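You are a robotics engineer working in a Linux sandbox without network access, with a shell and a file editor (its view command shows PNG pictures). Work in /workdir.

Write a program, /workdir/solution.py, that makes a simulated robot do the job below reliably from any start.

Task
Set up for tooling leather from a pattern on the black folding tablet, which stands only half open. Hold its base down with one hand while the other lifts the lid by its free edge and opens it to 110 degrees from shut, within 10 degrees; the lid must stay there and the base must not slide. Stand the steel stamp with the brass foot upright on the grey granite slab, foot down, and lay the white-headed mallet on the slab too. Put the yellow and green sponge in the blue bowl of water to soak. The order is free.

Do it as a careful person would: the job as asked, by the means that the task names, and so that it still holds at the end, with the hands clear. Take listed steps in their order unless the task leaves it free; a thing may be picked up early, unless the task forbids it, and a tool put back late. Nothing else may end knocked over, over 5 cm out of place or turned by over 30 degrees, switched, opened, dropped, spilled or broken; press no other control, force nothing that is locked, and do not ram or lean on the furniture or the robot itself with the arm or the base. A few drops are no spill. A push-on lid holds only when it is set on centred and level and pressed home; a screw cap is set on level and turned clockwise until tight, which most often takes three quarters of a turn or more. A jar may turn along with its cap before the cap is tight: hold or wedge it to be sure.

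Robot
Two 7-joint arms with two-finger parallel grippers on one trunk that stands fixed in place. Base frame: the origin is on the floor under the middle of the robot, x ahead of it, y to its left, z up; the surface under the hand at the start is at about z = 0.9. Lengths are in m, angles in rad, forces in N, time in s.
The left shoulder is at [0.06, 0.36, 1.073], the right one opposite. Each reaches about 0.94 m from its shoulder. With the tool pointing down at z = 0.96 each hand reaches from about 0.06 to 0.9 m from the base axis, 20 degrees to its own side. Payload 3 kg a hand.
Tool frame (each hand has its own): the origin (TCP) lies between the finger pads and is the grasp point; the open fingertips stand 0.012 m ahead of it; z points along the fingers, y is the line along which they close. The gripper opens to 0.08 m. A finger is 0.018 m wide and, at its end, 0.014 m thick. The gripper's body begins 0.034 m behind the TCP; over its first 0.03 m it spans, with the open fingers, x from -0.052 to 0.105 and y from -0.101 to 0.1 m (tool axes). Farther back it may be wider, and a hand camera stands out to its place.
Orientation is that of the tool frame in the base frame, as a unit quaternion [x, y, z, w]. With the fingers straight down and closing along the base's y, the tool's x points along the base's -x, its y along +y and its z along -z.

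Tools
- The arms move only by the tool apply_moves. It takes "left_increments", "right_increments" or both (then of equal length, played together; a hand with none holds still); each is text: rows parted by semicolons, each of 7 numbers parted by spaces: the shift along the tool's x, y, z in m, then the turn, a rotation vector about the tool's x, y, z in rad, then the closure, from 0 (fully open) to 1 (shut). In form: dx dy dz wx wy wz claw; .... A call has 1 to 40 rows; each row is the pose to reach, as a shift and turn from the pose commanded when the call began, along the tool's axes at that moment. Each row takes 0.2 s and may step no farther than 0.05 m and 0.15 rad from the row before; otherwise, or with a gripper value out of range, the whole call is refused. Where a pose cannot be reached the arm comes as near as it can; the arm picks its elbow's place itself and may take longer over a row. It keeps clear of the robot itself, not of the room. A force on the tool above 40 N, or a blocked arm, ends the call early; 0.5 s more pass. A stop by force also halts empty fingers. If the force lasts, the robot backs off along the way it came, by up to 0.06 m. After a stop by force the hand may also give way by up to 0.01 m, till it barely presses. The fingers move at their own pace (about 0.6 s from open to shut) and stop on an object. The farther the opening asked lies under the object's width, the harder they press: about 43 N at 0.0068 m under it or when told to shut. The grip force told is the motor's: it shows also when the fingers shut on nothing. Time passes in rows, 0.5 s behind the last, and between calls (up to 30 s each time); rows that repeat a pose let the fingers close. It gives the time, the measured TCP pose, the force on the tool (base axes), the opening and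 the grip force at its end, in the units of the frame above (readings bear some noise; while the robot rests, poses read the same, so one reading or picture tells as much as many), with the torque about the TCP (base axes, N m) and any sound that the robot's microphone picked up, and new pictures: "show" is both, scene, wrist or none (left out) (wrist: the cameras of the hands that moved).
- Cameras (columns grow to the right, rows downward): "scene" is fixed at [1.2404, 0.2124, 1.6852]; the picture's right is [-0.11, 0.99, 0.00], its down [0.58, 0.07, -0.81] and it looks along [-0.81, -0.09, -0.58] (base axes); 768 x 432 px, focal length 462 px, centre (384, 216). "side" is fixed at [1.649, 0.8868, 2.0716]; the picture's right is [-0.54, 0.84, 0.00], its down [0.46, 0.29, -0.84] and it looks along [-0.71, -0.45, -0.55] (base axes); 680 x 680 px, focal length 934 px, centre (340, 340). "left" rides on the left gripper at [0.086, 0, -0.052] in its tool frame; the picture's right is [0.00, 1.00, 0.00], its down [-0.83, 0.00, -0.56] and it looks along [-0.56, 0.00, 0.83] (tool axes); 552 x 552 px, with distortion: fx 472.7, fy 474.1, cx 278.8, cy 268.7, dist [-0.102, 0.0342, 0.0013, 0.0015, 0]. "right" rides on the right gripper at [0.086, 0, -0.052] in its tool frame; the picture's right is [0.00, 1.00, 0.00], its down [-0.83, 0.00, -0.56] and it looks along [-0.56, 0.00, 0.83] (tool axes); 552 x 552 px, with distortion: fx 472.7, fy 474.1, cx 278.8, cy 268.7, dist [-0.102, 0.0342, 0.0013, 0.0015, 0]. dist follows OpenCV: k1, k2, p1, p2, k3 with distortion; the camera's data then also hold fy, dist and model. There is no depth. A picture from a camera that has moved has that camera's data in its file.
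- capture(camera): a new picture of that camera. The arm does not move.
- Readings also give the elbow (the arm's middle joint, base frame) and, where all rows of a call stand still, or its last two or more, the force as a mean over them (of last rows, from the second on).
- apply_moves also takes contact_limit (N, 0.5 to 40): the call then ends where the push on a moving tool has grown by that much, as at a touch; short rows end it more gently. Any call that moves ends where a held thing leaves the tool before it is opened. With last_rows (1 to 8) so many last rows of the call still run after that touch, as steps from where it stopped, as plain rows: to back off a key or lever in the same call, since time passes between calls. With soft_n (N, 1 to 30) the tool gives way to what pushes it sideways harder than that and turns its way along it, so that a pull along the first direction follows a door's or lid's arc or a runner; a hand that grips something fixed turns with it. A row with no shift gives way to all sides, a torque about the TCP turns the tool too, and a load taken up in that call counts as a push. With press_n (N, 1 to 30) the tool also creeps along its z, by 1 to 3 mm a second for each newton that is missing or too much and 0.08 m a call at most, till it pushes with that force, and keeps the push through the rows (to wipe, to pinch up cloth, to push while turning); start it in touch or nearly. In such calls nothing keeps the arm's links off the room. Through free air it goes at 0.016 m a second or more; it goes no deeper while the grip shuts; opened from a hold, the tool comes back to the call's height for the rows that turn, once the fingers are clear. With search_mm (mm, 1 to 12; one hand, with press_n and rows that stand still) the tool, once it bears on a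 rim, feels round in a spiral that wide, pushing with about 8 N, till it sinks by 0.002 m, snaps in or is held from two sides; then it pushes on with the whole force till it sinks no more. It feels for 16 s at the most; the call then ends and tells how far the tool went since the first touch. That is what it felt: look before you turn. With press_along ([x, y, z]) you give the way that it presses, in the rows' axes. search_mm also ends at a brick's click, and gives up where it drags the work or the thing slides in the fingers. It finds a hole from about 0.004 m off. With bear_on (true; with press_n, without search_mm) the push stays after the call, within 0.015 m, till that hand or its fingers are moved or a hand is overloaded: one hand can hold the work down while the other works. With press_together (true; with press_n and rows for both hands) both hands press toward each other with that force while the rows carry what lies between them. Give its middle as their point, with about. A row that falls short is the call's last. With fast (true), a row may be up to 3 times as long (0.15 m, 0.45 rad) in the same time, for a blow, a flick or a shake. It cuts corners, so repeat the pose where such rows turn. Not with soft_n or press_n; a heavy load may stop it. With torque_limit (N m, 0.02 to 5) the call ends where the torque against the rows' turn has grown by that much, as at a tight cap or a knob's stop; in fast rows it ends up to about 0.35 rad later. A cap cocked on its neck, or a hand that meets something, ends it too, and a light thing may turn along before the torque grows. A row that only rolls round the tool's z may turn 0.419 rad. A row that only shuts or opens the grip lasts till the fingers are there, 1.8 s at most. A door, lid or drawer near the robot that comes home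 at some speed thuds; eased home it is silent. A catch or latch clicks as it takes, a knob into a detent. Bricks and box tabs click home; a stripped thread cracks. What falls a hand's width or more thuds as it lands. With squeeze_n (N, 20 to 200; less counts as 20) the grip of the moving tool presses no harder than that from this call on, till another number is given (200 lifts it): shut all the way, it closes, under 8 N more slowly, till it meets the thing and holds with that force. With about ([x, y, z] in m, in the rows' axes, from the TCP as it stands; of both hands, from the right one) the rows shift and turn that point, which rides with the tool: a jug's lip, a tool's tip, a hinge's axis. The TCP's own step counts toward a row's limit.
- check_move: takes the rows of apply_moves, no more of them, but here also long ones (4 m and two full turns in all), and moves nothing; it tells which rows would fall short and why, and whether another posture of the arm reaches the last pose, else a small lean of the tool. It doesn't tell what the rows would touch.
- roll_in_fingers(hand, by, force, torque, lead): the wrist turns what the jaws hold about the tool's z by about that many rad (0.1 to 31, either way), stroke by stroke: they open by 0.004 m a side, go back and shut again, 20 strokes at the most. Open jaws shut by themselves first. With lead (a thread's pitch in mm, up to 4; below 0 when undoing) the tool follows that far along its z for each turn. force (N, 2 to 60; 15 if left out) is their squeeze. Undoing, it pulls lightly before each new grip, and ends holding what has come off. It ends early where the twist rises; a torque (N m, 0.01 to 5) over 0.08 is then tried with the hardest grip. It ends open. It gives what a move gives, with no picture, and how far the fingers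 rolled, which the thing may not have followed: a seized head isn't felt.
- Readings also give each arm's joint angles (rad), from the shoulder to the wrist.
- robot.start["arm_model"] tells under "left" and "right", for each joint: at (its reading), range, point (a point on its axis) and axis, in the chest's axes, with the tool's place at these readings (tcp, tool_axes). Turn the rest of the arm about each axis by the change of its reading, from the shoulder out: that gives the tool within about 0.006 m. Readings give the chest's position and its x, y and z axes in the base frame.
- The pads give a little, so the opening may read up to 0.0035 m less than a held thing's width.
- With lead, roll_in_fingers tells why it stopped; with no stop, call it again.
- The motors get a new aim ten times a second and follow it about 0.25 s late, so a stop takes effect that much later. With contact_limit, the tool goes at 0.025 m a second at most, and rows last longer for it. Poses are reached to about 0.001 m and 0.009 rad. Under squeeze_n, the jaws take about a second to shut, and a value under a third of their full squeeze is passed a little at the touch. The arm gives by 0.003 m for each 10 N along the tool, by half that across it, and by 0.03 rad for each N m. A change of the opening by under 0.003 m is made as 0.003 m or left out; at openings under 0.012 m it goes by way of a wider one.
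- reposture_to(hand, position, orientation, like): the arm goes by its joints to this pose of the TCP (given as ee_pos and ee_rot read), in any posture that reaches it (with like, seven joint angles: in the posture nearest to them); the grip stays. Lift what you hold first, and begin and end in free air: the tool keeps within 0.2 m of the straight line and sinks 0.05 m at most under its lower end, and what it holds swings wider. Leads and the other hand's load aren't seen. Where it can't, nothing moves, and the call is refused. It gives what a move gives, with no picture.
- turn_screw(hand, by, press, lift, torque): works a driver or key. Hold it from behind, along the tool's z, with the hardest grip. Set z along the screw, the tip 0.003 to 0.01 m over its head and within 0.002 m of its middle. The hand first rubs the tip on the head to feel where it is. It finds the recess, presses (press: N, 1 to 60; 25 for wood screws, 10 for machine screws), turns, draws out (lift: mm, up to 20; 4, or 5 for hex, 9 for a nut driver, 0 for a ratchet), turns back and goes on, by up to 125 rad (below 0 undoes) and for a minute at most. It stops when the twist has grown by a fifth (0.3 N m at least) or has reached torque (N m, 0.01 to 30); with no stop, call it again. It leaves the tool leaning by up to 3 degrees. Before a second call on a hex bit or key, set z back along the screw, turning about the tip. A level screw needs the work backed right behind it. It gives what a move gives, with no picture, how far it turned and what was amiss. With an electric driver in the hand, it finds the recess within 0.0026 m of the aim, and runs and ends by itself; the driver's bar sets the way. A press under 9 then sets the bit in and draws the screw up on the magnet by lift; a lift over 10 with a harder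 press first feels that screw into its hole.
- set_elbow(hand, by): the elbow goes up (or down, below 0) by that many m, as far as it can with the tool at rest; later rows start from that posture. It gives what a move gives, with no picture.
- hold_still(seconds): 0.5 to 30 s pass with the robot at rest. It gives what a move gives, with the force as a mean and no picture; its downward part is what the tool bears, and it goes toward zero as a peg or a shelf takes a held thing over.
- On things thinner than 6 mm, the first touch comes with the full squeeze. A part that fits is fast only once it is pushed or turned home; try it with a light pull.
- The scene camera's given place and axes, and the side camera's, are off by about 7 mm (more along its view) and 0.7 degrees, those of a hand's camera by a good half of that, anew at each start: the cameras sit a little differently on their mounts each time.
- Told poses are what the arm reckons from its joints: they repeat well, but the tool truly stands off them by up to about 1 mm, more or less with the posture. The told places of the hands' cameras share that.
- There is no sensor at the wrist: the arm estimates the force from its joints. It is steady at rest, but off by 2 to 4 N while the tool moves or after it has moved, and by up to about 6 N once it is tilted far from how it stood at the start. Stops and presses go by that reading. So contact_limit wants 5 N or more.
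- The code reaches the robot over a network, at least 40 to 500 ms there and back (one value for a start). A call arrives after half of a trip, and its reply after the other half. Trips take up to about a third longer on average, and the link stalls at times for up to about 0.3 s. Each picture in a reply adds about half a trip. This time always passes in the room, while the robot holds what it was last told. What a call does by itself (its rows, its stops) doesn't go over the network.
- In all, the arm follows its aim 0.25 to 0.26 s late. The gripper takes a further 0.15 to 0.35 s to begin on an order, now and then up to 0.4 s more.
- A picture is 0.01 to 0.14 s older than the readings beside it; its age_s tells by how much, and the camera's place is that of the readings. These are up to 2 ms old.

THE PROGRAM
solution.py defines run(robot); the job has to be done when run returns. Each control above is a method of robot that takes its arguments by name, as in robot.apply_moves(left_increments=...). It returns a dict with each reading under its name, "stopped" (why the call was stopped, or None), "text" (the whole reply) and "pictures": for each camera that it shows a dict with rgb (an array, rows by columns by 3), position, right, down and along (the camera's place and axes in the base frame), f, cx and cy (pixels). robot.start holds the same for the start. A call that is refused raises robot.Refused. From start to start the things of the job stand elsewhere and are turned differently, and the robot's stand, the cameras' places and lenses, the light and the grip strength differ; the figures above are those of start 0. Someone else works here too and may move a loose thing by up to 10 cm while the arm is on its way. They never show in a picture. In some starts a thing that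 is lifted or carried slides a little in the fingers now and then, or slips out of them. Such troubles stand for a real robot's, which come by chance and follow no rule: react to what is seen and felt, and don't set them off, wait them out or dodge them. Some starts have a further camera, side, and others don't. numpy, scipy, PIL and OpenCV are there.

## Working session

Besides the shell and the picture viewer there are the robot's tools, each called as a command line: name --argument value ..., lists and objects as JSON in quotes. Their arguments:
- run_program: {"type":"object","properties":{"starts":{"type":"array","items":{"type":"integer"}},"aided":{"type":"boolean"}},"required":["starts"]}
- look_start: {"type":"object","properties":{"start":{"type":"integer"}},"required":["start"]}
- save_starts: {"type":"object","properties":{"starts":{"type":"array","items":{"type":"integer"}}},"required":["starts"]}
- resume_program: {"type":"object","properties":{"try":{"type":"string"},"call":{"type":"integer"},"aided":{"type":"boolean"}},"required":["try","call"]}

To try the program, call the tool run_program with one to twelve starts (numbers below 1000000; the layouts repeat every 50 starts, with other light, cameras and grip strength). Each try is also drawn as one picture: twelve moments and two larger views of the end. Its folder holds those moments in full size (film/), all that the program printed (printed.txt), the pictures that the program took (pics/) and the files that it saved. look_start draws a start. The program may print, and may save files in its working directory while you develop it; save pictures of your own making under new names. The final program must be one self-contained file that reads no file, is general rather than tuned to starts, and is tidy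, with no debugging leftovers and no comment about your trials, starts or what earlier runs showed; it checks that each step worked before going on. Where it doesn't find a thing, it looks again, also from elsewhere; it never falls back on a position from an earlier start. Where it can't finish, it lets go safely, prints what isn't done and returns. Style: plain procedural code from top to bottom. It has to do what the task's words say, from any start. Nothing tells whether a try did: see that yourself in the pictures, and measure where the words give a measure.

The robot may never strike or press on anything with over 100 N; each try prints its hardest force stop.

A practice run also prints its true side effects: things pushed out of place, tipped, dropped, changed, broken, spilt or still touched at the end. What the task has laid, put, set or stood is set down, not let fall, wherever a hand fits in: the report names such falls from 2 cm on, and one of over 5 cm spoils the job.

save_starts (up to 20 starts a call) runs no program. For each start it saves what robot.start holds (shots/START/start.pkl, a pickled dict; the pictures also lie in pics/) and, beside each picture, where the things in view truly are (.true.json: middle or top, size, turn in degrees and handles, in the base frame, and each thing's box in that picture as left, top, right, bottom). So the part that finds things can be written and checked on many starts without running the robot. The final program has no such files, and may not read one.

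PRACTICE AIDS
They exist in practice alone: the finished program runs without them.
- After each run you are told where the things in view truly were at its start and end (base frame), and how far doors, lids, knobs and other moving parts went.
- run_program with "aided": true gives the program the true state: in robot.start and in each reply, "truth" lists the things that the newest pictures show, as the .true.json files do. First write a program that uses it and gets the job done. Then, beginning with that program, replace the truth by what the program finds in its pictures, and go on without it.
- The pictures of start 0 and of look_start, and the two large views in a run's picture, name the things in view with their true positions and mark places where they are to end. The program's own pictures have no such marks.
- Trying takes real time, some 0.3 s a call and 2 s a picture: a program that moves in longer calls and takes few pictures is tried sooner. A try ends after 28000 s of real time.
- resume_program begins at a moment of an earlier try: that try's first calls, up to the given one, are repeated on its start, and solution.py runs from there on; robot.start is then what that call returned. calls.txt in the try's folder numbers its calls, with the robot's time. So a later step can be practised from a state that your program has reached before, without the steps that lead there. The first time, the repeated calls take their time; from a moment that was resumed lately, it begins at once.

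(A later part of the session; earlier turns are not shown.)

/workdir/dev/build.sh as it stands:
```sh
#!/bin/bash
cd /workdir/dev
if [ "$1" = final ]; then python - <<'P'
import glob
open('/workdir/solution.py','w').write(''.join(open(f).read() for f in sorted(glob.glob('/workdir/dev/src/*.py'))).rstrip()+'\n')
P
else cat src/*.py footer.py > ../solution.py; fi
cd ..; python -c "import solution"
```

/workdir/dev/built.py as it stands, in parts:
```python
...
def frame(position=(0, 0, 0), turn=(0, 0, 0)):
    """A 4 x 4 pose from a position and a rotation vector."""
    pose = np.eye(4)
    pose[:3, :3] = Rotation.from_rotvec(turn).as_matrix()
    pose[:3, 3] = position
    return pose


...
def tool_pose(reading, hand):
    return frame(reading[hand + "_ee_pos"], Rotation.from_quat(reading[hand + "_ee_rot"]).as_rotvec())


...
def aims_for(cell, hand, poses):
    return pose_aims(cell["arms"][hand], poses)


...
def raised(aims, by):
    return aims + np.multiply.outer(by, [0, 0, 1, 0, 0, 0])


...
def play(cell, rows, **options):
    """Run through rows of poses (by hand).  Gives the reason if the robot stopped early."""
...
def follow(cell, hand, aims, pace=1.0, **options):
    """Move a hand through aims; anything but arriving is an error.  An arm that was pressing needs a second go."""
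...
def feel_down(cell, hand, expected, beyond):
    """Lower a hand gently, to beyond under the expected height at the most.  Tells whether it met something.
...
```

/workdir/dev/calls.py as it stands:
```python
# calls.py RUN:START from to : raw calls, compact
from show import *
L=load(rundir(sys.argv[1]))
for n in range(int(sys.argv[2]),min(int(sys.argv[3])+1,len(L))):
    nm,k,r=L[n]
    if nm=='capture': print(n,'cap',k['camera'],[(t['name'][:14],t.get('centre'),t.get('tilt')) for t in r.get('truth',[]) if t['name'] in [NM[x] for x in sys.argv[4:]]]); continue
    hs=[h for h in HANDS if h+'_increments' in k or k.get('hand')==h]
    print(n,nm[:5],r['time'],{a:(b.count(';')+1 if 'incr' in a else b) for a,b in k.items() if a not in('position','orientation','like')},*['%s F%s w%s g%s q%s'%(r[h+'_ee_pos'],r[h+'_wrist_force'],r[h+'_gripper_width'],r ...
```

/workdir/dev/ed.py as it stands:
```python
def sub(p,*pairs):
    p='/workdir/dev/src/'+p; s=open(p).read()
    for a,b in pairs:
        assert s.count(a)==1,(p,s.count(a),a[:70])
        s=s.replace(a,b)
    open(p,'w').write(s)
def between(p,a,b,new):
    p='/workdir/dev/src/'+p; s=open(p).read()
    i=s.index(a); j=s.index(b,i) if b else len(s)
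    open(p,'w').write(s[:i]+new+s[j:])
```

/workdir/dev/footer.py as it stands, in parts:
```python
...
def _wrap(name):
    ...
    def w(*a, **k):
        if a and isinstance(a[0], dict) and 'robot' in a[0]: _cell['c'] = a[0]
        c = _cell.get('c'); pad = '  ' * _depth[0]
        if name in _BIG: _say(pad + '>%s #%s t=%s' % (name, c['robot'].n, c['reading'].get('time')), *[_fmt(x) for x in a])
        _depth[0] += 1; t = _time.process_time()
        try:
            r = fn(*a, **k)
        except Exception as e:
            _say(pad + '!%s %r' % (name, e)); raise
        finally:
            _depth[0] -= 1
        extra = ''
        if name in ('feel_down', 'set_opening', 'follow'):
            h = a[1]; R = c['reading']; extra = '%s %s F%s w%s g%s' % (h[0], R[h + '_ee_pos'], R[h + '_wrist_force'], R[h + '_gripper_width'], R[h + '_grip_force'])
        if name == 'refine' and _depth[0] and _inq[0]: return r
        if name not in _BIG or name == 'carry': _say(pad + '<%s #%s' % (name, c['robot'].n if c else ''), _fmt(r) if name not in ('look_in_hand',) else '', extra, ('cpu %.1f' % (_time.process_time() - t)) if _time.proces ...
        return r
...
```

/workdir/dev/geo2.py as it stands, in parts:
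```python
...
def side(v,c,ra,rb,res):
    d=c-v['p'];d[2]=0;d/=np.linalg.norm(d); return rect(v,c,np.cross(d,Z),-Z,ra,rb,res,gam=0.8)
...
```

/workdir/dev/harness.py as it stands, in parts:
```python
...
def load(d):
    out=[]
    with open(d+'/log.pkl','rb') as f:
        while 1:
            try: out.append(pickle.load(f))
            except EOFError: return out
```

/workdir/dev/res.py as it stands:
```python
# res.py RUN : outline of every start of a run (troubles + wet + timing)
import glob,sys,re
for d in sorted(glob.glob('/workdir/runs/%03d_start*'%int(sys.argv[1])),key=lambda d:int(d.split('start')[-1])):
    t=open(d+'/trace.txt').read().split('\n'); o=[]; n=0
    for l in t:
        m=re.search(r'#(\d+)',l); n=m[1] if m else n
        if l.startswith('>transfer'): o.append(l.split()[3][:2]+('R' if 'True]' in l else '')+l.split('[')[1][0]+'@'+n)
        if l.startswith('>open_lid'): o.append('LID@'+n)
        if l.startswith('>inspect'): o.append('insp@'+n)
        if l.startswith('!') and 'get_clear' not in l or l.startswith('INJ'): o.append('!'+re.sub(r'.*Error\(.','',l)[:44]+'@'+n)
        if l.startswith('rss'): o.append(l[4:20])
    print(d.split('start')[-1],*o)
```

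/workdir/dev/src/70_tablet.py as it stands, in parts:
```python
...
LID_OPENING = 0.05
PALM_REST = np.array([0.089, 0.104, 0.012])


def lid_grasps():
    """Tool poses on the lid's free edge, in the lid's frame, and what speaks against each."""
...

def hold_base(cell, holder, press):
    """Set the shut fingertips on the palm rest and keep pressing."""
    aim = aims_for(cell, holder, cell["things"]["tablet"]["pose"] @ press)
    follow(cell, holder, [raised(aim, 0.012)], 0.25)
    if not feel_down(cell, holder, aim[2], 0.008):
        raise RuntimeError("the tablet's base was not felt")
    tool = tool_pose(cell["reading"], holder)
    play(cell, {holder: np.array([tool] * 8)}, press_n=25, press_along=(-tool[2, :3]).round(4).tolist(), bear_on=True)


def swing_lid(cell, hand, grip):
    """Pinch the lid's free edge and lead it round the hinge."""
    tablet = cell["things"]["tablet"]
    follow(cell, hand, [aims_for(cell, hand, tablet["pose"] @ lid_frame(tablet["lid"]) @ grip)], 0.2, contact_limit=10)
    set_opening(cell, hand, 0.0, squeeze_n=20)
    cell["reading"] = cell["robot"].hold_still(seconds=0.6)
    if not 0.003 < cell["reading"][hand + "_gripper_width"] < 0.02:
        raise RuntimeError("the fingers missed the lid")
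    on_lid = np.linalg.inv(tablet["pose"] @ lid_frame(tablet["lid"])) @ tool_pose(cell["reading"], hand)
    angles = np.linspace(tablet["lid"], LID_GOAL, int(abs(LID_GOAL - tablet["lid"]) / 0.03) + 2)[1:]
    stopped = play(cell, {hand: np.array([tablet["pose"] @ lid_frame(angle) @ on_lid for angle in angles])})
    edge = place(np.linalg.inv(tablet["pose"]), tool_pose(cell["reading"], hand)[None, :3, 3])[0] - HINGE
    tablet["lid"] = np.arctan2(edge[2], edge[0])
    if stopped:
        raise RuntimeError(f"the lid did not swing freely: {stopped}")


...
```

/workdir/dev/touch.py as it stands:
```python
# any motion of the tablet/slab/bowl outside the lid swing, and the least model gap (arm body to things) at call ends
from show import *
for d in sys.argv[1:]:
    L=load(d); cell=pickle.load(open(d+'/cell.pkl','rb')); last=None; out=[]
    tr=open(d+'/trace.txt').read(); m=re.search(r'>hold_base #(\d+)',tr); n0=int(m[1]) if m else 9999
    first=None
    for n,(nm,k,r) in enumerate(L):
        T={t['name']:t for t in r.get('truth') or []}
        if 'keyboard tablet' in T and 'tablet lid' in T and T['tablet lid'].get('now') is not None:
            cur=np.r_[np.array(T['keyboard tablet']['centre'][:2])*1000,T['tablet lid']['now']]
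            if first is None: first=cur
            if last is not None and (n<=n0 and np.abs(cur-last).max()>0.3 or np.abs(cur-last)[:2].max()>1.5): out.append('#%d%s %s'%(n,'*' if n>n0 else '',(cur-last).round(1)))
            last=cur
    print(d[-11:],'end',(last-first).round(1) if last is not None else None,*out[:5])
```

run_program --starts '[83,84,85,86,87,88,89,90]' --aided true

```text
start 83: the program ran to its end; ended at 430 s after 222 calls; force stops 0; side effects: none; picture: runs/026_start83/film.png
truly, at the start (base frame, m): keyboard tablet middle [0.4, -0.15, 0.913], turned -90.0 degrees; tablet lid middle [0.359, -0.15, 1.02], turned to 59.8 degrees (shut 0.0, open 126.0); rosette stamp middle [0.337, 0.268, 0.949], turned -123.0 degrees; granite tooling slab top [0.655, 0.225, 0.94], turned -90.0 degrees; tooling mallet middle [0.652, -0.217, 0.919], turned 42.0 degrees; casing sponge middle [0.489, -0.582, 0.916]; casing bowl middle [0.426, 0.5, 0.929], turned -60.0 degrees; granite tooling slab middle [0.655, 0.225, 0.92], turned -90.0 degrees; felt buffing block middle [0.625, 0.015, 0.916], turned -15.0 degrees; forward arrow key middle [0.46, -0.045, 0.913], slid to -0.0 (shut 0.0, open 0.002); slash key middle [0.442, -0.047, 0.913], slid to -0.0 (shut 0.0, open 0.002); glass cleaner trigger middle [0.924, 0.255, 1.08], turned to -0.0 degrees (shut 0.0, open 20.0); down arrow key middle [0.46, -0.063, 0.913], slid to -0.0 (shut 0.0, open 0.002); enter key middle [0.424, -0.051, 0.913], slid to -0.0 (shut 0.0, open 0.002); close bracket key middle [0.406, -0.045, 0.913], slid to -0.0 (shut 0.0, open 0.002); up arrow key middle [0.442, -0.066, 0.913], slid to -0.0 (shut 0.0, open 0.002)
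truly, at the end (base frame, m): keyboard tablet middle [0.401, -0.15, 0.913], turned -90.0 degrees; tablet lid middle [0.262, -0.15, 1.029], turned to 110.3 degrees (shut 0.0, open 126.0); rosette stamp middle [0.587, 0.323, 0.989], turned -121.0 degrees; granite tooling slab top [0.655, 0.225, 0.94], turned -90.0 degrees; tooling mallet middle [0.69, 0.226, 0.959], turned -99.0 degrees; casing sponge middle [0.427, 0.499, 0.942]; casing bowl middle [0.426, 0.5, 0.929], turned -60.0 degrees
truly, parts that move: tablet lid turns from 0 (shut) to 126 (open) degrees: 59.8 at the start, 59.7 to 110.3 on the way, 110.3 at the end; forward arrow key slides from 0 (shut) to 2 (open) mm: -0 at the start, -0 to -0 on the way, -0 at the end; slash key slides from 0 (shut) to 2 (open) mm: -0 at the start, -0 to -0 on the way, -0 at the end; glass cleaner trigger turns from 0 (shut) to 20 (open) degrees: -0 at the start, -0 to -0 on the way, -0 at the end; down arrow key slides from 0 (shut) to 2 (open) mm: -0 at the start, -0 to -0 on the way, -0 at the end; enter key slides from 0 (shut) to 2 (open) mm: -0 at the start, -0 to -0 on the way, -0 at the end; close bracket key slides from 0 (shut) to 2 (open) mm: -0 at the start, -0 to -0 on the way, -0 at the end; up arrow key slides from 0 (shut) to 2 (open) mm: -0 at the start, -0 to -0 on the way, -0 at the end

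start 84: the program ran to its end; ended at 401 s after 224 calls; force stops 0; side effects: none; picture: runs/026_start84/film.png
truly, at the start (base frame, m): keyboard tablet middle [0.317, -0.064, 0.913], turned 79.0 degrees; tablet lid middle [0.357, -0.072, 1.02], turned to 59.8 degrees (shut 0.0, open 126.0); rosette stamp middle [0.342, 0.25, 0.949], turned -93.0 degrees; granite tooling slab top [0.605, 0.275, 0.94], turned -90.0 degrees; tooling mallet middle [0.567, -0.187, 0.919], turned -118.0 degrees; casing sponge middle [0.452, -0.411, 0.916]; casing bowl middle [0.395, 0.493, 0.929], turned -86.0 degrees
truly, at the end (base frame, m): keyboard tablet middle [0.318, -0.065, 0.913], turned 80.0 degrees; tablet lid middle [0.453, -0.09, 1.029], turned to 109.8 degrees (shut 0.0, open 126.0); rosette stamp middle [0.537, 0.324, 0.989], turned -94.0 degrees; granite tooling slab top [0.605, 0.275, 0.94], turned -90.0 degrees; tooling mallet middle [0.662, 0.278, 0.959], turned -100.0 degrees; casing sponge middle [0.394, 0.492, 0.943]; casing bowl middle [0.395, 0.493, 0.929], turned -86.0 degrees; crystal stopper middle [0.732, -0.572, 1.107], turned -47.0 degrees
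truly, parts that move: tablet lid turns from 0 (shut) to 126 (open) degrees: 59.8 at the start, 59.7 to 109.8 on the way, 109.8 at the end; eight key slides from 0 (shut) to 2 (open) mm: -0 at the start, -0 to -0 on the way, -0 at the end; seven key slides from 0 (shut) to 2 (open) mm: -0 at the start, -0 to -0 on the way, -0 at the end; nine key slides from 0 (shut) to 2 (open) mm: -0 at the start, -0 to -0 on the way, -0 at the end; six key slides from 0 (shut) to 2 (open) mm: -0 at the start, -0 to -0 on the way, -0 at the end; lock key slides from 0 (shut) to 2 (open) mm: -0 at the start, -0 to -0 on the way, -0 at the end; zero key slides from 0 (shut) to 2 (open) mm: -0 at the start, -0 to -0 on the way, -0 at the end; five key slides from 0 (shut) to 2 (open) mm: -0 at the start, -0 to -0 on the way, -0 at the end

start 85: the program ran to its end; ended at 402 s after 222 calls; force stops 0; side effects: none; picture: runs/026_start85/film.png
truly, at the start (base frame, m): keyboard tablet middle [0.4, -0.1, 0.913], turned -90.0 degrees; tablet lid middle [0.359, -0.1, 1.02], turned to 59.8 degrees (shut 0.0, open 126.0); rosette stamp middle [0.487, 0.153, 0.949], turned 82.0 degrees; granite tooling slab top [0.655, 0.275, 0.94], turned -90.0 degrees; tooling mallet middle [0.589, -0.169, 0.919], turned -85.0 degrees; casing sponge middle [0.454, -0.597, 0.916]; casing bowl middle [0.357, 0.496, 0.929], turned 46.0 degrees; function key middle [0.46, -0.205, 0.913], slid to -0.0 (shut 0.0, open 0.002); control key middle [0.46, -0.188, 0.913], slid to -0.0 (shut 0.0, open 0.002); shift key middle [0.442, -0.197, 0.913], slid to -0.0 (shut 0.0, open 0.002); alt key middle [0.46, -0.171, 0.913], slid to -0.0 (shut 0.0, open 0.002); crystal stopper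 middle [0.782, -0.572, 1.107], turned -47.0 degrees; caps key middle [0.424, -0.201, 0.913], slid to -0.0 (shut 0.0, open 0.002); z key middle [0.442, -0.171, 0.913], slid to -0.0 (shut 0.0, open 0.002); command key middle [0.46, -0.152, 0.913], slid to -0.0 (shut 0.0, open 0.002); a key middle [0.424, -0.179, 0.913], slid to -0.0 (shut 0.0, open 0.002)
truly, at the end (base frame, m): keyboard tablet middle [0.401, -0.1, 0.913], turned -90.0 degrees; tablet lid middle [0.262, -0.1, 1.029], turned to 110.3 degrees (shut 0.0, open 126.0); rosette stamp middle [0.719, 0.276, 0.989], turned 122.0 degrees; granite tooling slab top [0.655, 0.275, 0.94], turned -90.0 degrees; tooling mallet middle [0.596, 0.278, 0.959], turned -80.0 degrees; casing sponge middle [0.357, 0.496, 0.94]; casing bowl middle [0.357, 0.496, 0.929], turned 46.0 degrees; crystal stopper middle [0.782, -0.572, 1.107], turned -47.0 degrees
truly, parts that move: tablet lid turns from 0 (shut) to 126 (open) degrees: 59.8 at the start, 59.5 to 110.3 on the way, 110.3 at the end; function key slides from 0 (shut) to 2 (open) mm: -0 at the start, -0 to -0 on the way, -0 at the end; control key slides from 0 (shut) to 2 (open) mm: -0 at the start, -0 to -0 on the way, -0 at the end; shift key slides from 0 (shut) to 2 (open) mm: -0 at the start, -0 to -0 on the way, -0 at the end; alt key slides from 0 (shut) to 2 (open) mm: -0 at the start, -0 to -0 on the way, -0 at the end; caps key slides from 0 (shut) to 2 (open) mm: -0 at the start, -0 to -0 on the way, -0 at the end; z key slides from 0 (shut) to 2 (open) mm: -0 at the start, -0 to -0 on the way, -0 at the end; command key slides from 0 (shut) to 2 (open) mm: -0 at the start, -0 to -0 on the way, -0 at the end

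start 86: the program ran to its end; ended at 434 s after 222 calls; force stops 0; side effects: none; picture: runs/026_start86/film.png
truly, at the start (base frame, m): keyboard tablet middle [0.36, 0.028, 0.913], turned -84.0 degrees; tablet lid middle [0.319, 0.023, 1.02], turned to 59.8 degrees (shut 0.0, open 126.0); rosette stamp middle [0.477, 0.389, 0.949], turned -5.0 degrees; granite tooling slab top [0.655, 0.375, 0.94], turned -90.0 degrees; tooling mallet middle [0.593, -0.022, 0.919], turned -90.0 degrees; casing sponge middle [0.339, -0.484, 0.916]; casing bowl middle [0.378, 0.499, 0.929], turned 169.0 degrees; alt key middle [0.428, -0.036, 0.913], slid to -0.0 (shut 0.0, open 0.002); command key middle [0.426, -0.017, 0.913], slid to -0.0 (shut 0.0, open 0.002); control key middle [0.429, -0.053, 0.913], slid to -0.0 (shut 0.0, open 0.002); function key middle [0.431, -0.07, 0.913], slid to -0.0 (shut 0.0, open 0.002); z key middle [0.41, -0.038, 0.913], slid to -0.0 (shut 0.0, open 0.002); x key middle [0.408, -0.021, 0.913], slid to -0.0 (shut 0.0, open 0.002); c key middle [0.406, -0.004, 0.913], slid to -0.0 (shut 0.0, open 0.002); shift key middle [0.412, -0.063, 0.913], slid to -0.0 (shut 0.0, open 0.002); space key middle [0.42, 0.036, 0.913], slid to -0.0 (shut 0.0, open 0.002)
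truly, at the end (base frame, m): keyboard tablet middle [0.36, 0.028, 0.913], turned -84.0 degrees; tablet lid middle [0.223, 0.013, 1.029], turned to 110.2 degrees (shut 0.0, open 126.0); rosette stamp middle [0.589, 0.374, 0.989], turned 5.0 degrees; granite tooling slab top [0.655, 0.375, 0.94], turned -90.0 degrees; tooling mallet middle [0.715, 0.383, 0.959], turned -100.0 degrees; casing sponge middle [0.378, 0.498, 0.943]; casing bowl middle [0.378, 0.499, 0.929], turned 169.0 degrees; crystal stopper middle [0.782, -0.472, 1.107], turned -47.0 degrees
truly, parts that move: tablet lid turns from 0 (shut) to 126 (open) degrees: 59.8 at the start, 59.2 to 110.2 on the way, 110.2 at the end; alt key slides from 0 (shut) to 2 (open) mm: -0 at the start, -0 to -0 on the way, -0 at the end; command key slides from 0 (shut) to 2 (open) mm: -0 at the start, -0 to -0 on the way, -0 at the end; control key slides from 0 (shut) to 2 (open) mm: -0 at the start, -0 to -0 on the way, -0 at the end; function key slides from 0 (shut) to 2 (open) mm: -0 at the start, -0 to -0 on the way, -0 at the end; z key slides from 0 (shut) to 2 (open) mm: -0 at the start, -0 to -0 on the way, -0 at the end; x key slides from 0 (shut) to 2 (open) mm: -0 at the start, -0 to -0 on the way, -0 at the end; c key slides from 0 (shut) to 2 (open) mm: -0 at the start, -0 to -0 on the way, -0 at the end

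start 87: the program ran to its end; ended at 412 s after 193 calls; force stops 0; side effects: none; picture: runs/026_start87/film.png
truly, at the start (base frame, m): keyboard tablet middle [0.324, -0.147, 0.913], turned -96.0 degrees; tablet lid middle [0.283, -0.143, 1.02], turned to 59.8 degrees (shut 0.0, open 126.0); rosette stamp middle [0.389, 0.248, 0.949], turned -171.0 degrees; granite tooling slab top [0.605, 0.275, 0.94], turned -90.0 degrees; tooling mallet middle [0.641, -0.139, 0.919], turned 93.0 degrees; casing sponge middle [0.435, -0.466, 0.916]; casing bowl middle [0.347, 0.381, 0.929], turned 23.0 degrees; granite tooling slab middle [0.605, 0.275, 0.92], turned -90.0 degrees; felt buffing block middle [0.575, 0.065, 0.916], turned -15.0 degrees
truly, at the end (base frame, m): keyboard tablet middle [0.324, -0.147, 0.913], turned -96.0 degrees; tablet lid middle [0.186, -0.133, 1.028], turned to 110.6 degrees (shut 0.0, open 126.0); rosette stamp middle [0.536, 0.176, 0.989], turned -175.0 degrees; granite tooling slab top [0.605, 0.275, 0.94], turned -90.0 degrees; tooling mallet middle [0.663, 0.271, 0.959], turned 101.0 degrees; casing sponge middle [0.347, 0.381, 0.942]; casing bowl middle [0.347, 0.381, 0.929], turned 23.0 degrees; crystal stopper middle [0.732, -0.572, 1.107], turned -47.0 degrees
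truly, parts that move: tablet lid turns from 0 (shut) to 126 (open) degrees: 59.8 at the start, 59.7 to 110.6 on the way, 110.6 at the end; option key slides from 0 (shut) to 2 (open) mm: -0 at the start, -0 to -0 on the way, -0 at the end; backward arrow key slides from 0 (shut) to 2 (open) mm: -0 at the start, -0 to -0 on the way, -0 at the end; down arrow key slides from 0 (shut) to 2 (open) mm: -0 at the start, -0 to -0 on the way, -0 at the end; space key slides from 0 (shut) to 2 (open) mm: -0 at the start, -0 to -0 on the way, -0 at the end; forward arrow key slides from 0 (shut) to 2 (open) mm: -0 at the start, -0 to -0 on the way, -0 at the end; comma key slides from 0 (shut) to 2 (open) mm: -0 at the start, -0 to -0 on the way, -0 at the end; dot key slides from 0 (shut) to 2 (open) mm: -0 at the start, -0 to -0 on the way, -0 at the end

start 88: the program ran to its end; ended at 443 s after 217 calls; force stops 0; side effects: none; picture: runs/026_start88/film.png
truly, at the start (base frame, m): keyboard tablet middle [0.459, -0.119, 0.913], turned -88.0 degrees; tablet lid middle [0.418, -0.121, 1.02], turned to 59.8 degrees (shut 0.0, open 126.0); rosette stamp middle [0.46, 0.081, 0.949], turned -109.0 degrees; granite tooling slab top [0.705, 0.325, 0.94], turned -90.0 degrees; tooling mallet middle [0.653, -0.071, 0.919], turned 92.0 degrees; casing sponge middle [0.472, -0.378, 0.916]; casing bowl middle [0.49, 0.451, 0.929], turned 153.0 degrees; command key middle [0.521, -0.168, 0.913], slid to -0.0 (shut 0.0, open 0.002); alt key middle [0.522, -0.187, 0.913], slid to -0.0 (shut 0.0, open 0.002); x key middle [0.503, -0.171, 0.913], slid to -0.0 (shut 0.0, open 0.002); c key middle [0.502, -0.154, 0.913], slid to -0.0 (shut 0.0, open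 0.002); z key middle [0.504, -0.188, 0.913], slid to -0.0 (shut 0.0, open 0.002); control key middle [0.523, -0.205, 0.913], slid to -0.0 (shut 0.0, open 0.002); v key middle [0.502, -0.137, 0.913], slid to -0.0 (shut 0.0, open 0.002); d key middle [0.485, -0.163, 0.913], slid to -0.0 (shut 0.0, open 0.002); s key middle [0.485, -0.18, 0.913], slid to -0.0 (shut 0.0, open 0.002)
truly, at the end (base frame, m): keyboard tablet middle [0.459, -0.119, 0.913], turned -88.0 degrees; tablet lid middle [0.321, -0.125, 1.029], turned to 110.2 degrees (shut 0.0, open 126.0); rosette stamp middle [0.637, 0.223, 0.989], turned -107.0 degrees; granite tooling slab top [0.705, 0.325, 0.94], turned -90.0 degrees; tooling mallet middle [0.761, 0.319, 0.959], turned 100.0 degrees; casing sponge middle [0.492, 0.451, 0.941]; casing bowl middle [0.49, 0.451, 0.929], turned 153.0 degrees
truly, parts that move: tablet lid turns from 0 (shut) to 126 (open) degrees: 59.8 at the start, 59.6 to 110.2 on the way, 110.2 at the end; command key slides from 0 (shut) to 2 (open) mm: -0 at the start, -0 to -0 on the way, -0 at the end; alt key slides from 0 (shut) to 2 (open) mm: -0 at the start, -0 to -0 on the way, -0 at the end; x key slides from 0 (shut) to 2 (open) mm: -0 at the start, -0 to -0 on the way, -0 at the end; c key slides from 0 (shut) to 2 (open) mm: -0 at the start, -0 to -0 on the way, -0 at the end; z key slides from 0 (shut) to 2 (open) mm: -0 at the start, -0 to -0 on the way, -0 at the end; control key slides from 0 (shut) to 2 (open) mm: -0 at the start, -0 to -0 on the way, -0 at the end; v key slides from 0 (shut) to 2 (open) mm: -0 at the start, -0 to -0 on the way, -0 at the end

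start 89: the program ran to its end; ended at 496 s after 256 calls; force stops 0; side effects: none; picture: runs/026_start89/film.png
truly, at the start (base frame, m): keyboard tablet middle [0.436, -0.082, 0.913], turned 91.0 degrees; tablet lid middle [0.477, -0.081, 1.02], turned to 59.8 degrees (shut 0.0, open 126.0); rosette stamp middle [0.529, 0.375, 0.949], turned -138.0 degrees; granite tooling slab top [0.705, 0.275, 0.94], turned -90.0 degrees; tooling mallet middle [0.736, -0.204, 0.919], turned -89.0 degrees; casing sponge middle [0.534, -0.323, 0.916]; casing bowl middle [0.392, 0.5, 0.929], turned -180.0 degrees; enter key middle [0.414, -0.181, 0.913], slid to -0.0 (shut 0.0, open 0.002); space key middle [0.376, -0.085, 0.913], slid to -0.0 (shut 0.0, open 0.002); s key middle [0.411, -0.02, 0.913], slid to -0.0 (shut 0.0, open 0.002); x key middle [0.393, -0.029, 0.913], slid to -0.0 (shut 0.0, open 0.002); two key middle [0.447, 0.006, 0.913], slid to -0.0 (shut 0.0, open 0.002); q key middle [0.429, 0.002, 0.913], slid to -0.0 (shut 0.0, open 0.002); command key middle [0.375, -0.031, 0.913], slid to -0.0 (shut 0.0, open 0.002); a key middle [0.411, -0.003, 0.913], slid to -0.0 (shut 0.0, open 0.002); z key middle [0.393, -0.012, 0.913], slid to -0.0 (shut 0.0, open 0.002)
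truly, at the end (base frame, m): keyboard tablet middle [0.438, -0.084, 0.913], turned 91.0 degrees; tablet lid middle [0.576, -0.08, 1.029], turned to 109.8 degrees (shut 0.0, open 126.0); rosette stamp middle [0.639, 0.276, 0.989], turned -101.0 degrees; granite tooling slab top [0.705, 0.275, 0.94], turned -90.0 degrees; tooling mallet middle [0.763, 0.282, 0.959], turned -100.0 degrees; casing sponge middle [0.392, 0.499, 0.941]; casing bowl middle [0.392, 0.5, 0.929], turned -180.0 degrees
truly, parts that move: tablet lid turns from 0 (shut) to 126 (open) degrees: 59.8 at the start, 59.7 to 109.8 on the way, 109.8 at the end; enter key slides from 0 (shut) to 2 (open) mm: -0 at the start, -0 to -0 on the way, -0 at the end; space key slides from 0 (shut) to 2 (open) mm: -0 at the start, -0 to -0 on the way, -0 at the end; s key slides from 0 (shut) to 2 (open) mm: -0 at the start, -0 to -0 on the way, -0 at the end; x key slides from 0 (shut) to 2 (open) mm: -0 at the start, -0 to -0 on the way, -0 at the end; two key slides from 0 (shut) to 2 (open) mm: -0 at the start, -0 to -0 on the way, -0 at the end; q key slides from 0 (shut) to 2 (open) mm: -0 at the start, -0 to -0 on the way, -0 at the end; command key slides from 0 (shut) to 2 (open) mm: -0 at the start, -0 to -0 on the way, -0 at the end

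start 90: the program ran to its end; ended at 416 s after 188 calls; force stops 0; side effects: none; picture: runs/026_start90/film.png
truly, at the start (base frame, m): keyboard tablet middle [0.367, -0.059, 0.913], turned -98.0 degrees; tablet lid middle [0.326, -0.053, 1.02], turned to 59.8 degrees (shut 0.0, open 126.0); rosette stamp middle [0.511, 0.222, 0.949], turned -118.0 degrees; granite tooling slab top [0.655, 0.325, 0.94], turned -90.0 degrees; tooling mallet middle [0.681, -0.109, 0.919], turned -112.0 degrees; casing sponge middle [0.402, -0.368, 0.916]; casing bowl middle [0.342, 0.464, 0.929], turned -27.0 degrees; command key middle [0.419, -0.119, 0.913], slid to -0.0 (shut 0.0, open 0.002); space key middle [0.427, -0.066, 0.913], slid to -0.0 (shut 0.0, open 0.002); alt key middle [0.417, -0.137, 0.913], slid to -0.0 (shut 0.0, open 0.002); c key middle [0.404, -0.101, 0.913], slid to -0.0 (shut 0.0, open 0.002); v key middle [0.406, -0.084, 0.913], slid to -0.0 (shut 0.0, open 0.002); x key middle [0.401, -0.118, 0.913], slid to -0.0 (shut 0.0, open 0.002); b key middle [0.408, -0.067, 0.913], slid to -0.0 (shut 0.0, open 0.002); control key middle [0.415, -0.154, 0.913], slid to -0.0 (shut 0.0, open 0.002); z key middle [0.399, -0.135, 0.913], slid to -0.0 (shut 0.0, open 0.002)
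truly, at the end (base frame, m): keyboard tablet middle [0.367, -0.059, 0.913], turned -98.0 degrees; tablet lid middle [0.23, -0.041, 1.029], turned to 110.3 degrees (shut 0.0, open 126.0); rosette stamp middle [0.59, 0.325, 0.989], turned -79.0 degrees; granite tooling slab top [0.655, 0.325, 0.94], turned -90.0 degrees; tooling mallet middle [0.715, 0.331, 0.959], turned -100.0 degrees; casing sponge middle [0.341, 0.464, 0.942]; casing bowl middle [0.342, 0.464, 0.929], turned -27.0 degrees; crystal stopper middle [0.782, -0.522, 1.107], turned -47.0 degrees
truly, parts that move: tablet lid turns from 0 (shut) to 126 (open) degrees: 59.8 at the start, 59.4 to 110.3 on the way, 110.3 at the end; command key slides from 0 (shut) to 2 (open) mm: -0 at the start, -0 to -0 on the way, -0 at the end; space key slides from 0 (shut) to 2 (open) mm: -0 at the start, -0 to -0 on the way, -0 at the end; alt key slides from 0 (shut) to 2 (open) mm: -0 at the start, -0 to -0 on the way, -0 at the end; c key slides from 0 (shut) to 2 (open) mm: -0 at the start, -0 to -0 on the way, -0 at the end; v key slides from 0 (shut) to 2 (open) mm: -0 at the start, -0 to -0 on the way, -0 at the end; x key slides from 0 (shut) to 2 (open) mm: -0 at the start, -0 to -0 on the way, -0 at the end; b key slides from 0 (shut) to 2 (open) mm: -0 at the start, -0 to -0 on the way, -0 at the end
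```

```bash
cd /workdir/dev; python res.py 26; python touch.py ../runs/02[3-6]_start* | cut -c1-110 | awk '{print}' | grep -v "end \[ *-\?[01]\. \+-\?[01]\. " ; for a in 24:81 26:89; do d=../runs/0${a%:*}_start${a#*:}; n=$(grep -o ">open_lid #[0-9]*" $d/trace.txt | tail -1 | tr -dc 0-9); grep ">open_lid" $d/trace.txt | cut -c1-140; python calls.py $a $((n+7)) $((n+22)) | cut -c1-200 | sed 's/ q\[.*\]//'; done
```

```text
83 mal@34 stl@67 spRr@100 spl@133 LID@163 insp@188 MB 474 cpu 41.86
84 mal@34 stl@66 spRr@98 spl@128 LID@161 insp@190 MB 474 cpu 39.11
85 mar@34 stl@66 spRr@100 spl@131 LID@164 insp@189 MB 474 cpu 40.61
86 mal@34 stl@66 spRr@98 spl@131 LID@164 insp@189 MB 473 cpu 35.92
87 mal@34 str@66 spr@98 LID@131 insp@159 MB 474 cpu 34.37
88 mal@34 stl@65 spRr@95 spl@126 LID@158 insp@183 MB 473 cpu 39.05
89 maRr@34 mal@66 stl@96 spRr@129 spl@161 LID@193 insp@222 MB 473 cpu 44.52
90 mal@34 stl@66 spl@98 LID@130 insp@155 MB 465 cpu 31.91
023_start66 end [ 0.  -2.  49.9]
023_start69 end [ 2.  -2.  49.8]
024_start76 end [ 0.  -2.  50.3]
024_start81 end [ 3.  -1.  49.5] #175* [ 2.   0.  24.3]
026_start89 end [ 2. -2. 50.]
>open_lid #160 t=324.3  [right,P[0.222, 0.04, 0.0][-69.3, -69.3, 69.3],P[0.0922, -0.1009, 0.0269][-85.7, -148.4, -19.5]]
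167 hold_ 349.4 {'seconds': 0.5} 
168 cap right []
169 apply 352.3 {'left_increments': 8} [0.3467, 0.0361, 0.9387] F[0.5, 1.2, -1.0] w0.0 g0.1 
170 apply 354.8 {'left_increments': 10, 'contact_limit': 6} [0.3465, 0.0362, 0.926] F[0.0, 0.3, -1.0] w0.0 g0.1 stopped in row 8 (left hand): the force o
171 apply 357.3 {'left_increments': 8, 'press_n': 25, 'press_along': [-0.2283, -0.128, 0.9652], 'bear_on': True} [0.3466, 0.0362, 0.9252] F[-8.5, 8.6, 27.9] w0.0 g0.1 q[2.02, -0.4, -1.32, 2.7, -0.39, 
172 apply 360.6 {'right_increments': 10, 'contact_limit': 10} [0.3964, -0.1186, 1.1133] F[-0.7, -0.4, 1.6] w0.0498 g0.0 
173 apply 363.8 {'right_increments': 3, 'squeeze_n': 20} [0.3962, -0.1192, 1.1125] F[0.9, 0.3, 2.2] w0.0115 g20.5 
174 hold_ 365.2 {'seconds': 0.6} 
175 apply 369.1 {'right_increments': 15} [0.4847, -0.1382, 1.1414] F[-4.5, -1.6, 1.5] w0.0115 g21.4 
176 apply 373.0 {'right_increments': 15} [0.5785, -0.1578, 1.1303] F[-1.6, 1.2, 4.1] w0.0115 g21.2 
177 apply 374.8 {'right_increments': 3} [0.5779, -0.1578, 1.1281] F[-0.3, 0.9, 0.4] w0.0496 g0.1 
178 apply 376.7 {'right_increments': 5} [0.5985, -0.1621, 1.1849] F[0.5, 0.3, -1.9] w0.0496 g0.0 
179 apply 378.9 {'left_increments': 7} [0.3474, 0.0362, 0.9368] F[1.2, -0.2, -2.7] w0.0 g0.1 
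180 apply 380.1 {'left_increments': 2} [0.3485, 0.0341, 0.9455] F[1.1, -0.1, -2.8] w0.0 g0.0 
181 apply 381.7 {'left_increments': 4} [0.3511, 0.0455, 0.9882] F[0.9, -0.8, -3.6] w0.0 g0.1 
182 hold_ 383.0 {'seconds': 0.5} 
>open_lid #193 t=374.2  [right,P[0.222, 0.04, 0.0][-69.3, -69.3, 69.3],P[0.0922, -0.1009, 0.0269][-85.7, -148.4, -19.5]]
200 hold_ 398.7 {'seconds': 0.5} 
201 cap right []
202 apply 401.2 {'left_increments': 8} [0.3417, 0.018, 0.9389] F[-1.1, 1.1, -2.1] w0.0 g26.8 
203 apply 403.5 {'left_increments': 10, 'contact_limit': 6} [0.342, 0.0174, 0.926] F[-1.4, 2.3, -0.7] w0.0 g26.7 stopped in row 8 (left hand): the force
204 apply 405.7 {'left_increments': 8, 'press_n': 25, 'press_along': [-0.2264, -0.1275, 0.9657], 'bear_on': True} [0.3431, 0.0161, 0.9254] F[-9.0, 7.7, 25.8] w0.0 g26.4 q[1.94, -0.23, -1.15, 2.7, -0.1
205 apply 408.9 {'right_increments': 10, 'contact_limit': 10} [0.4245, -0.1214, 1.1126] F[-0.2, 1.3, 0.3] w0.0499 g0.1 
206 apply 412.2 {'right_increments': 3, 'squeeze_n': 20} [0.4249, -0.1214, 1.113] F[0.9, 0.2, -1.2] w0.0115 g18.0 
207 hold_ 413.4 {'seconds': 0.6} 
208 apply 417.1 {'right_increments': 15} [0.515, -0.1195, 1.1424] F[-6.0, -1.6, 1.4] w0.0115 g17.7 
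209 apply 420.7 {'right_increments': 15} [0.6126, -0.1171, 1.1304] F[-3.3, 1.7, 5.6] w0.0115 g17.0 
210 apply 423.5 {'right_increments': 3} [0.6124, -0.117, 1.1306] F[-2.1, 0.6, 1.4] w0.0506 g0.1 
211 apply 425.1 {'right_increments': 5} [0.6334, -0.1175, 1.1846] F[-0.4, -0.4, 0.0] w0.0506 g0.1 
212 apply 427.1 {'left_increments': 7} [0.3422, 0.0174, 0.9371] F[-0.9, 0.8, -2.4] w0.0 g26.8 
213 apply 428.2 {'left_increments': 2} [0.3438, 0.0147, 0.946] F[-2.3, 1.3, -2.4] w0.0 g26.4 
214 apply 429.6 {'left_increments': 4} [0.3433, 0.0268, 0.9896] F[-2.2, 0.4, -4.7] w0.0 g26.3 
215 hold_ 430.8 {'seconds': 0.5} 
```

```bash
cd /workdir/dev; cat > press.py <<'P'
from show import *
for d in sorted(sum([glob.glob('/workdir/runs/%s_start*'%a) for a in sys.argv[1:]],[])):
    L=load(d)
    ns=[n for n,(nm,k,r) in enumerate(L) if k.get('bear_on')]
    for n in ns[-1:]:
        k,r=L[n][1:]; h='left' if 'left_increments' in k else 'right'
        m=min(x for x in range(n-4,n) if 'contact_limit' in L[x][1])-1
        F0=np.array(L[m][2][h+'_wrist_force']); F=np.array(r[h+'_wrist_force'])-F0; z=tool_pose(r,h)[:3,2]
        tilt=np.degrees(np.arccos(-z[2])); u=z[:2]/np.linalg.norm(z[:2]) if tilt>5 else np.array([1,0]); v=np.array([-u[1],u[0]])
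        c=[t['centre'] for _,_,x in L for t in x.get('truth') or [] if t['name']=='keyboard tablet']
        Fe=np.array(L[n+5][2][h+'_wrist_force'])-F0 if h+'_wrist_force' in L[n+5][2] else F*0
        print(d[-12:].split('/')[-1].replace('start',''),h[0],'t%2.0f'%tilt,'u%5.1f v%5.1f z%5.1f'%(F[:2]@u,F[:2]@v,F[2]),'end %4.1f z%4.1f'%(np.linalg.norm(Fe[:2]),Fe[2]),'slid %.1f'%(1000*np.linalg.norm(np.subtract(c[-1],c[0]))),end=' | ')
P
python press.py 023 024 026 | tr '|' '\n' | sort -k3,3 | paste - - | cut -c1-150
```

```text
 	 023_69 l t14 u -7.9 v -4.1 z 24.3 end  6.7 z26.8 slid 2.8 
023_66 l t14 u  0.5 v  9.3 z 23.8 end  3.0 z24.2 slid 2.0 	 023_71 l t15 u -3.4 v  3.2 z 23.8 end  3.3 z23.2 slid 1.0 
 023_72 l t15 u -5.4 v -1.1 z 29.2 end  3.9 z26.3 slid 1.0 	 023_74 r t15 u -3.7 v -6.0 z 25.0 end  5.0 z24.8 slid 1.4 
 024_76 l t15 u -4.3 v  5.7 z 24.6 end  3.7 z23.8 slid 2.0 	 024_81 l t15 u -5.8 v-10.1 z 28.9 end  4.0 z26.4 slid 3.2 
 026_84 l t15 u -4.5 v -7.6 z 23.7 end  3.9 z22.0 slid 1.4 	 026_89 l t15 u -7.0 v -7.5 z 27.9 end  5.1 z26.0 slid 2.8 
 023_68 r t30 u  4.8 v  5.1 z 22.9 end  5.6 z22.4 slid 0.0 	 023_70 r t30 u  4.4 v  4.3 z 23.5 end  4.9 z25.0 slid 0.0 
 023_73 r t30 u  4.5 v  5.0 z 22.9 end  4.9 z22.8 slid 0.0 	 024_75 r t30 u  6.2 v  8.0 z 28.2 end  6.1 z23.8 slid 1.0 
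 024_77 r t30 u  5.4 v  6.4 z 24.1 end  6.0 z23.5 slid 1.0 	 024_78 r t30 u -0.2 v  5.0 z 23.6 end  4.0 z25.7 slid 0.0 
 024_79 r t30 u  4.9 v  5.2 z 23.5 end  5.9 z23.2 slid 0.0 	 024_80 r t30 u  4.3 v  4.6 z 22.9 end  3.3 z22.1 slid 0.0 
 024_82 r t30 u  6.7 v  6.6 z 23.5 end  8.1 z23.4 slid 0.0 	 026_83 r t30 u  6.4 v  6.1 z 25.3 end  7.2 z25.0 slid 1.0 
 026_85 r t30 u  6.1 v  6.2 z 25.3 end  8.2 z24.7 slid 1.0 	 026_86 r t30 u  1.6 v  5.7 z 23.7 end  4.3 z22.9 slid 0.0 
 026_87 r t30 u  3.0 v  8.2 z 23.5 end  6.8 z22.6 slid 0.0 	 026_88 r t30 u  3.6 v  6.7 z 26.4 end  6.1 z24.7 slid 0.0 
 026_90 r t30 u  5.7 v  5.7 z 24.9 end  6.6 z24.5 slid 0.0 	
```

```bash
cd /workdir/dev; python - <<'P'
from ed import *
between('70_tablet.py','def hold_base','def swing_lid','''def hold_base(cell, holder, press):
    """Set the shut fingertips on the palm rest and keep pressing, giving way to any push from the side."""
    aim = aims_for(cell, holder, cell["things"]["tablet"]["pose"] @ press)
    follow(cell, holder, [raised(aim, 0.012)], 0.25)
    unloaded = np.array(cell["reading"][holder + "_wrist_force"])
    if not feel_down(cell, holder, aim[2], 0.008):
        raise RuntimeError("the tablet's base was not felt")
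    force = np.zeros(3)
    for _ in range(4):
        tool = tool_pose(cell["reading"], holder)
        play(cell, {holder: np.array([frame(SIDEWAYS_GIVE * force * [1, 1, 0]) @ tool] * 8)},
             press_n=HOLDING_FORCE, press_along=(-tool[2, :3]).round(4).tolist(), bear_on=True)
        force = cell["reading"][holder + "_wrist_force"] - unloaded
        if np.linalg.norm(force[:2]) < 3.5:
            break
    if force[2] < HOLDING_FORCE / 2:
        raise RuntimeError("the tablet's base is not held down")


''')
sub('70_tablet.py',('''PALM_REST = np.array([0.089, 0.104, 0.012])
''','''PALM_REST = np.array([0.089, 0.104, 0.012])
HOLDING_FORCE = 25
SIDEWAYS_GIVE = 0.00015                     # how far the arm gives across the tool, in m for each N
'''))
P
./build.sh
```

```text
(no output)
```

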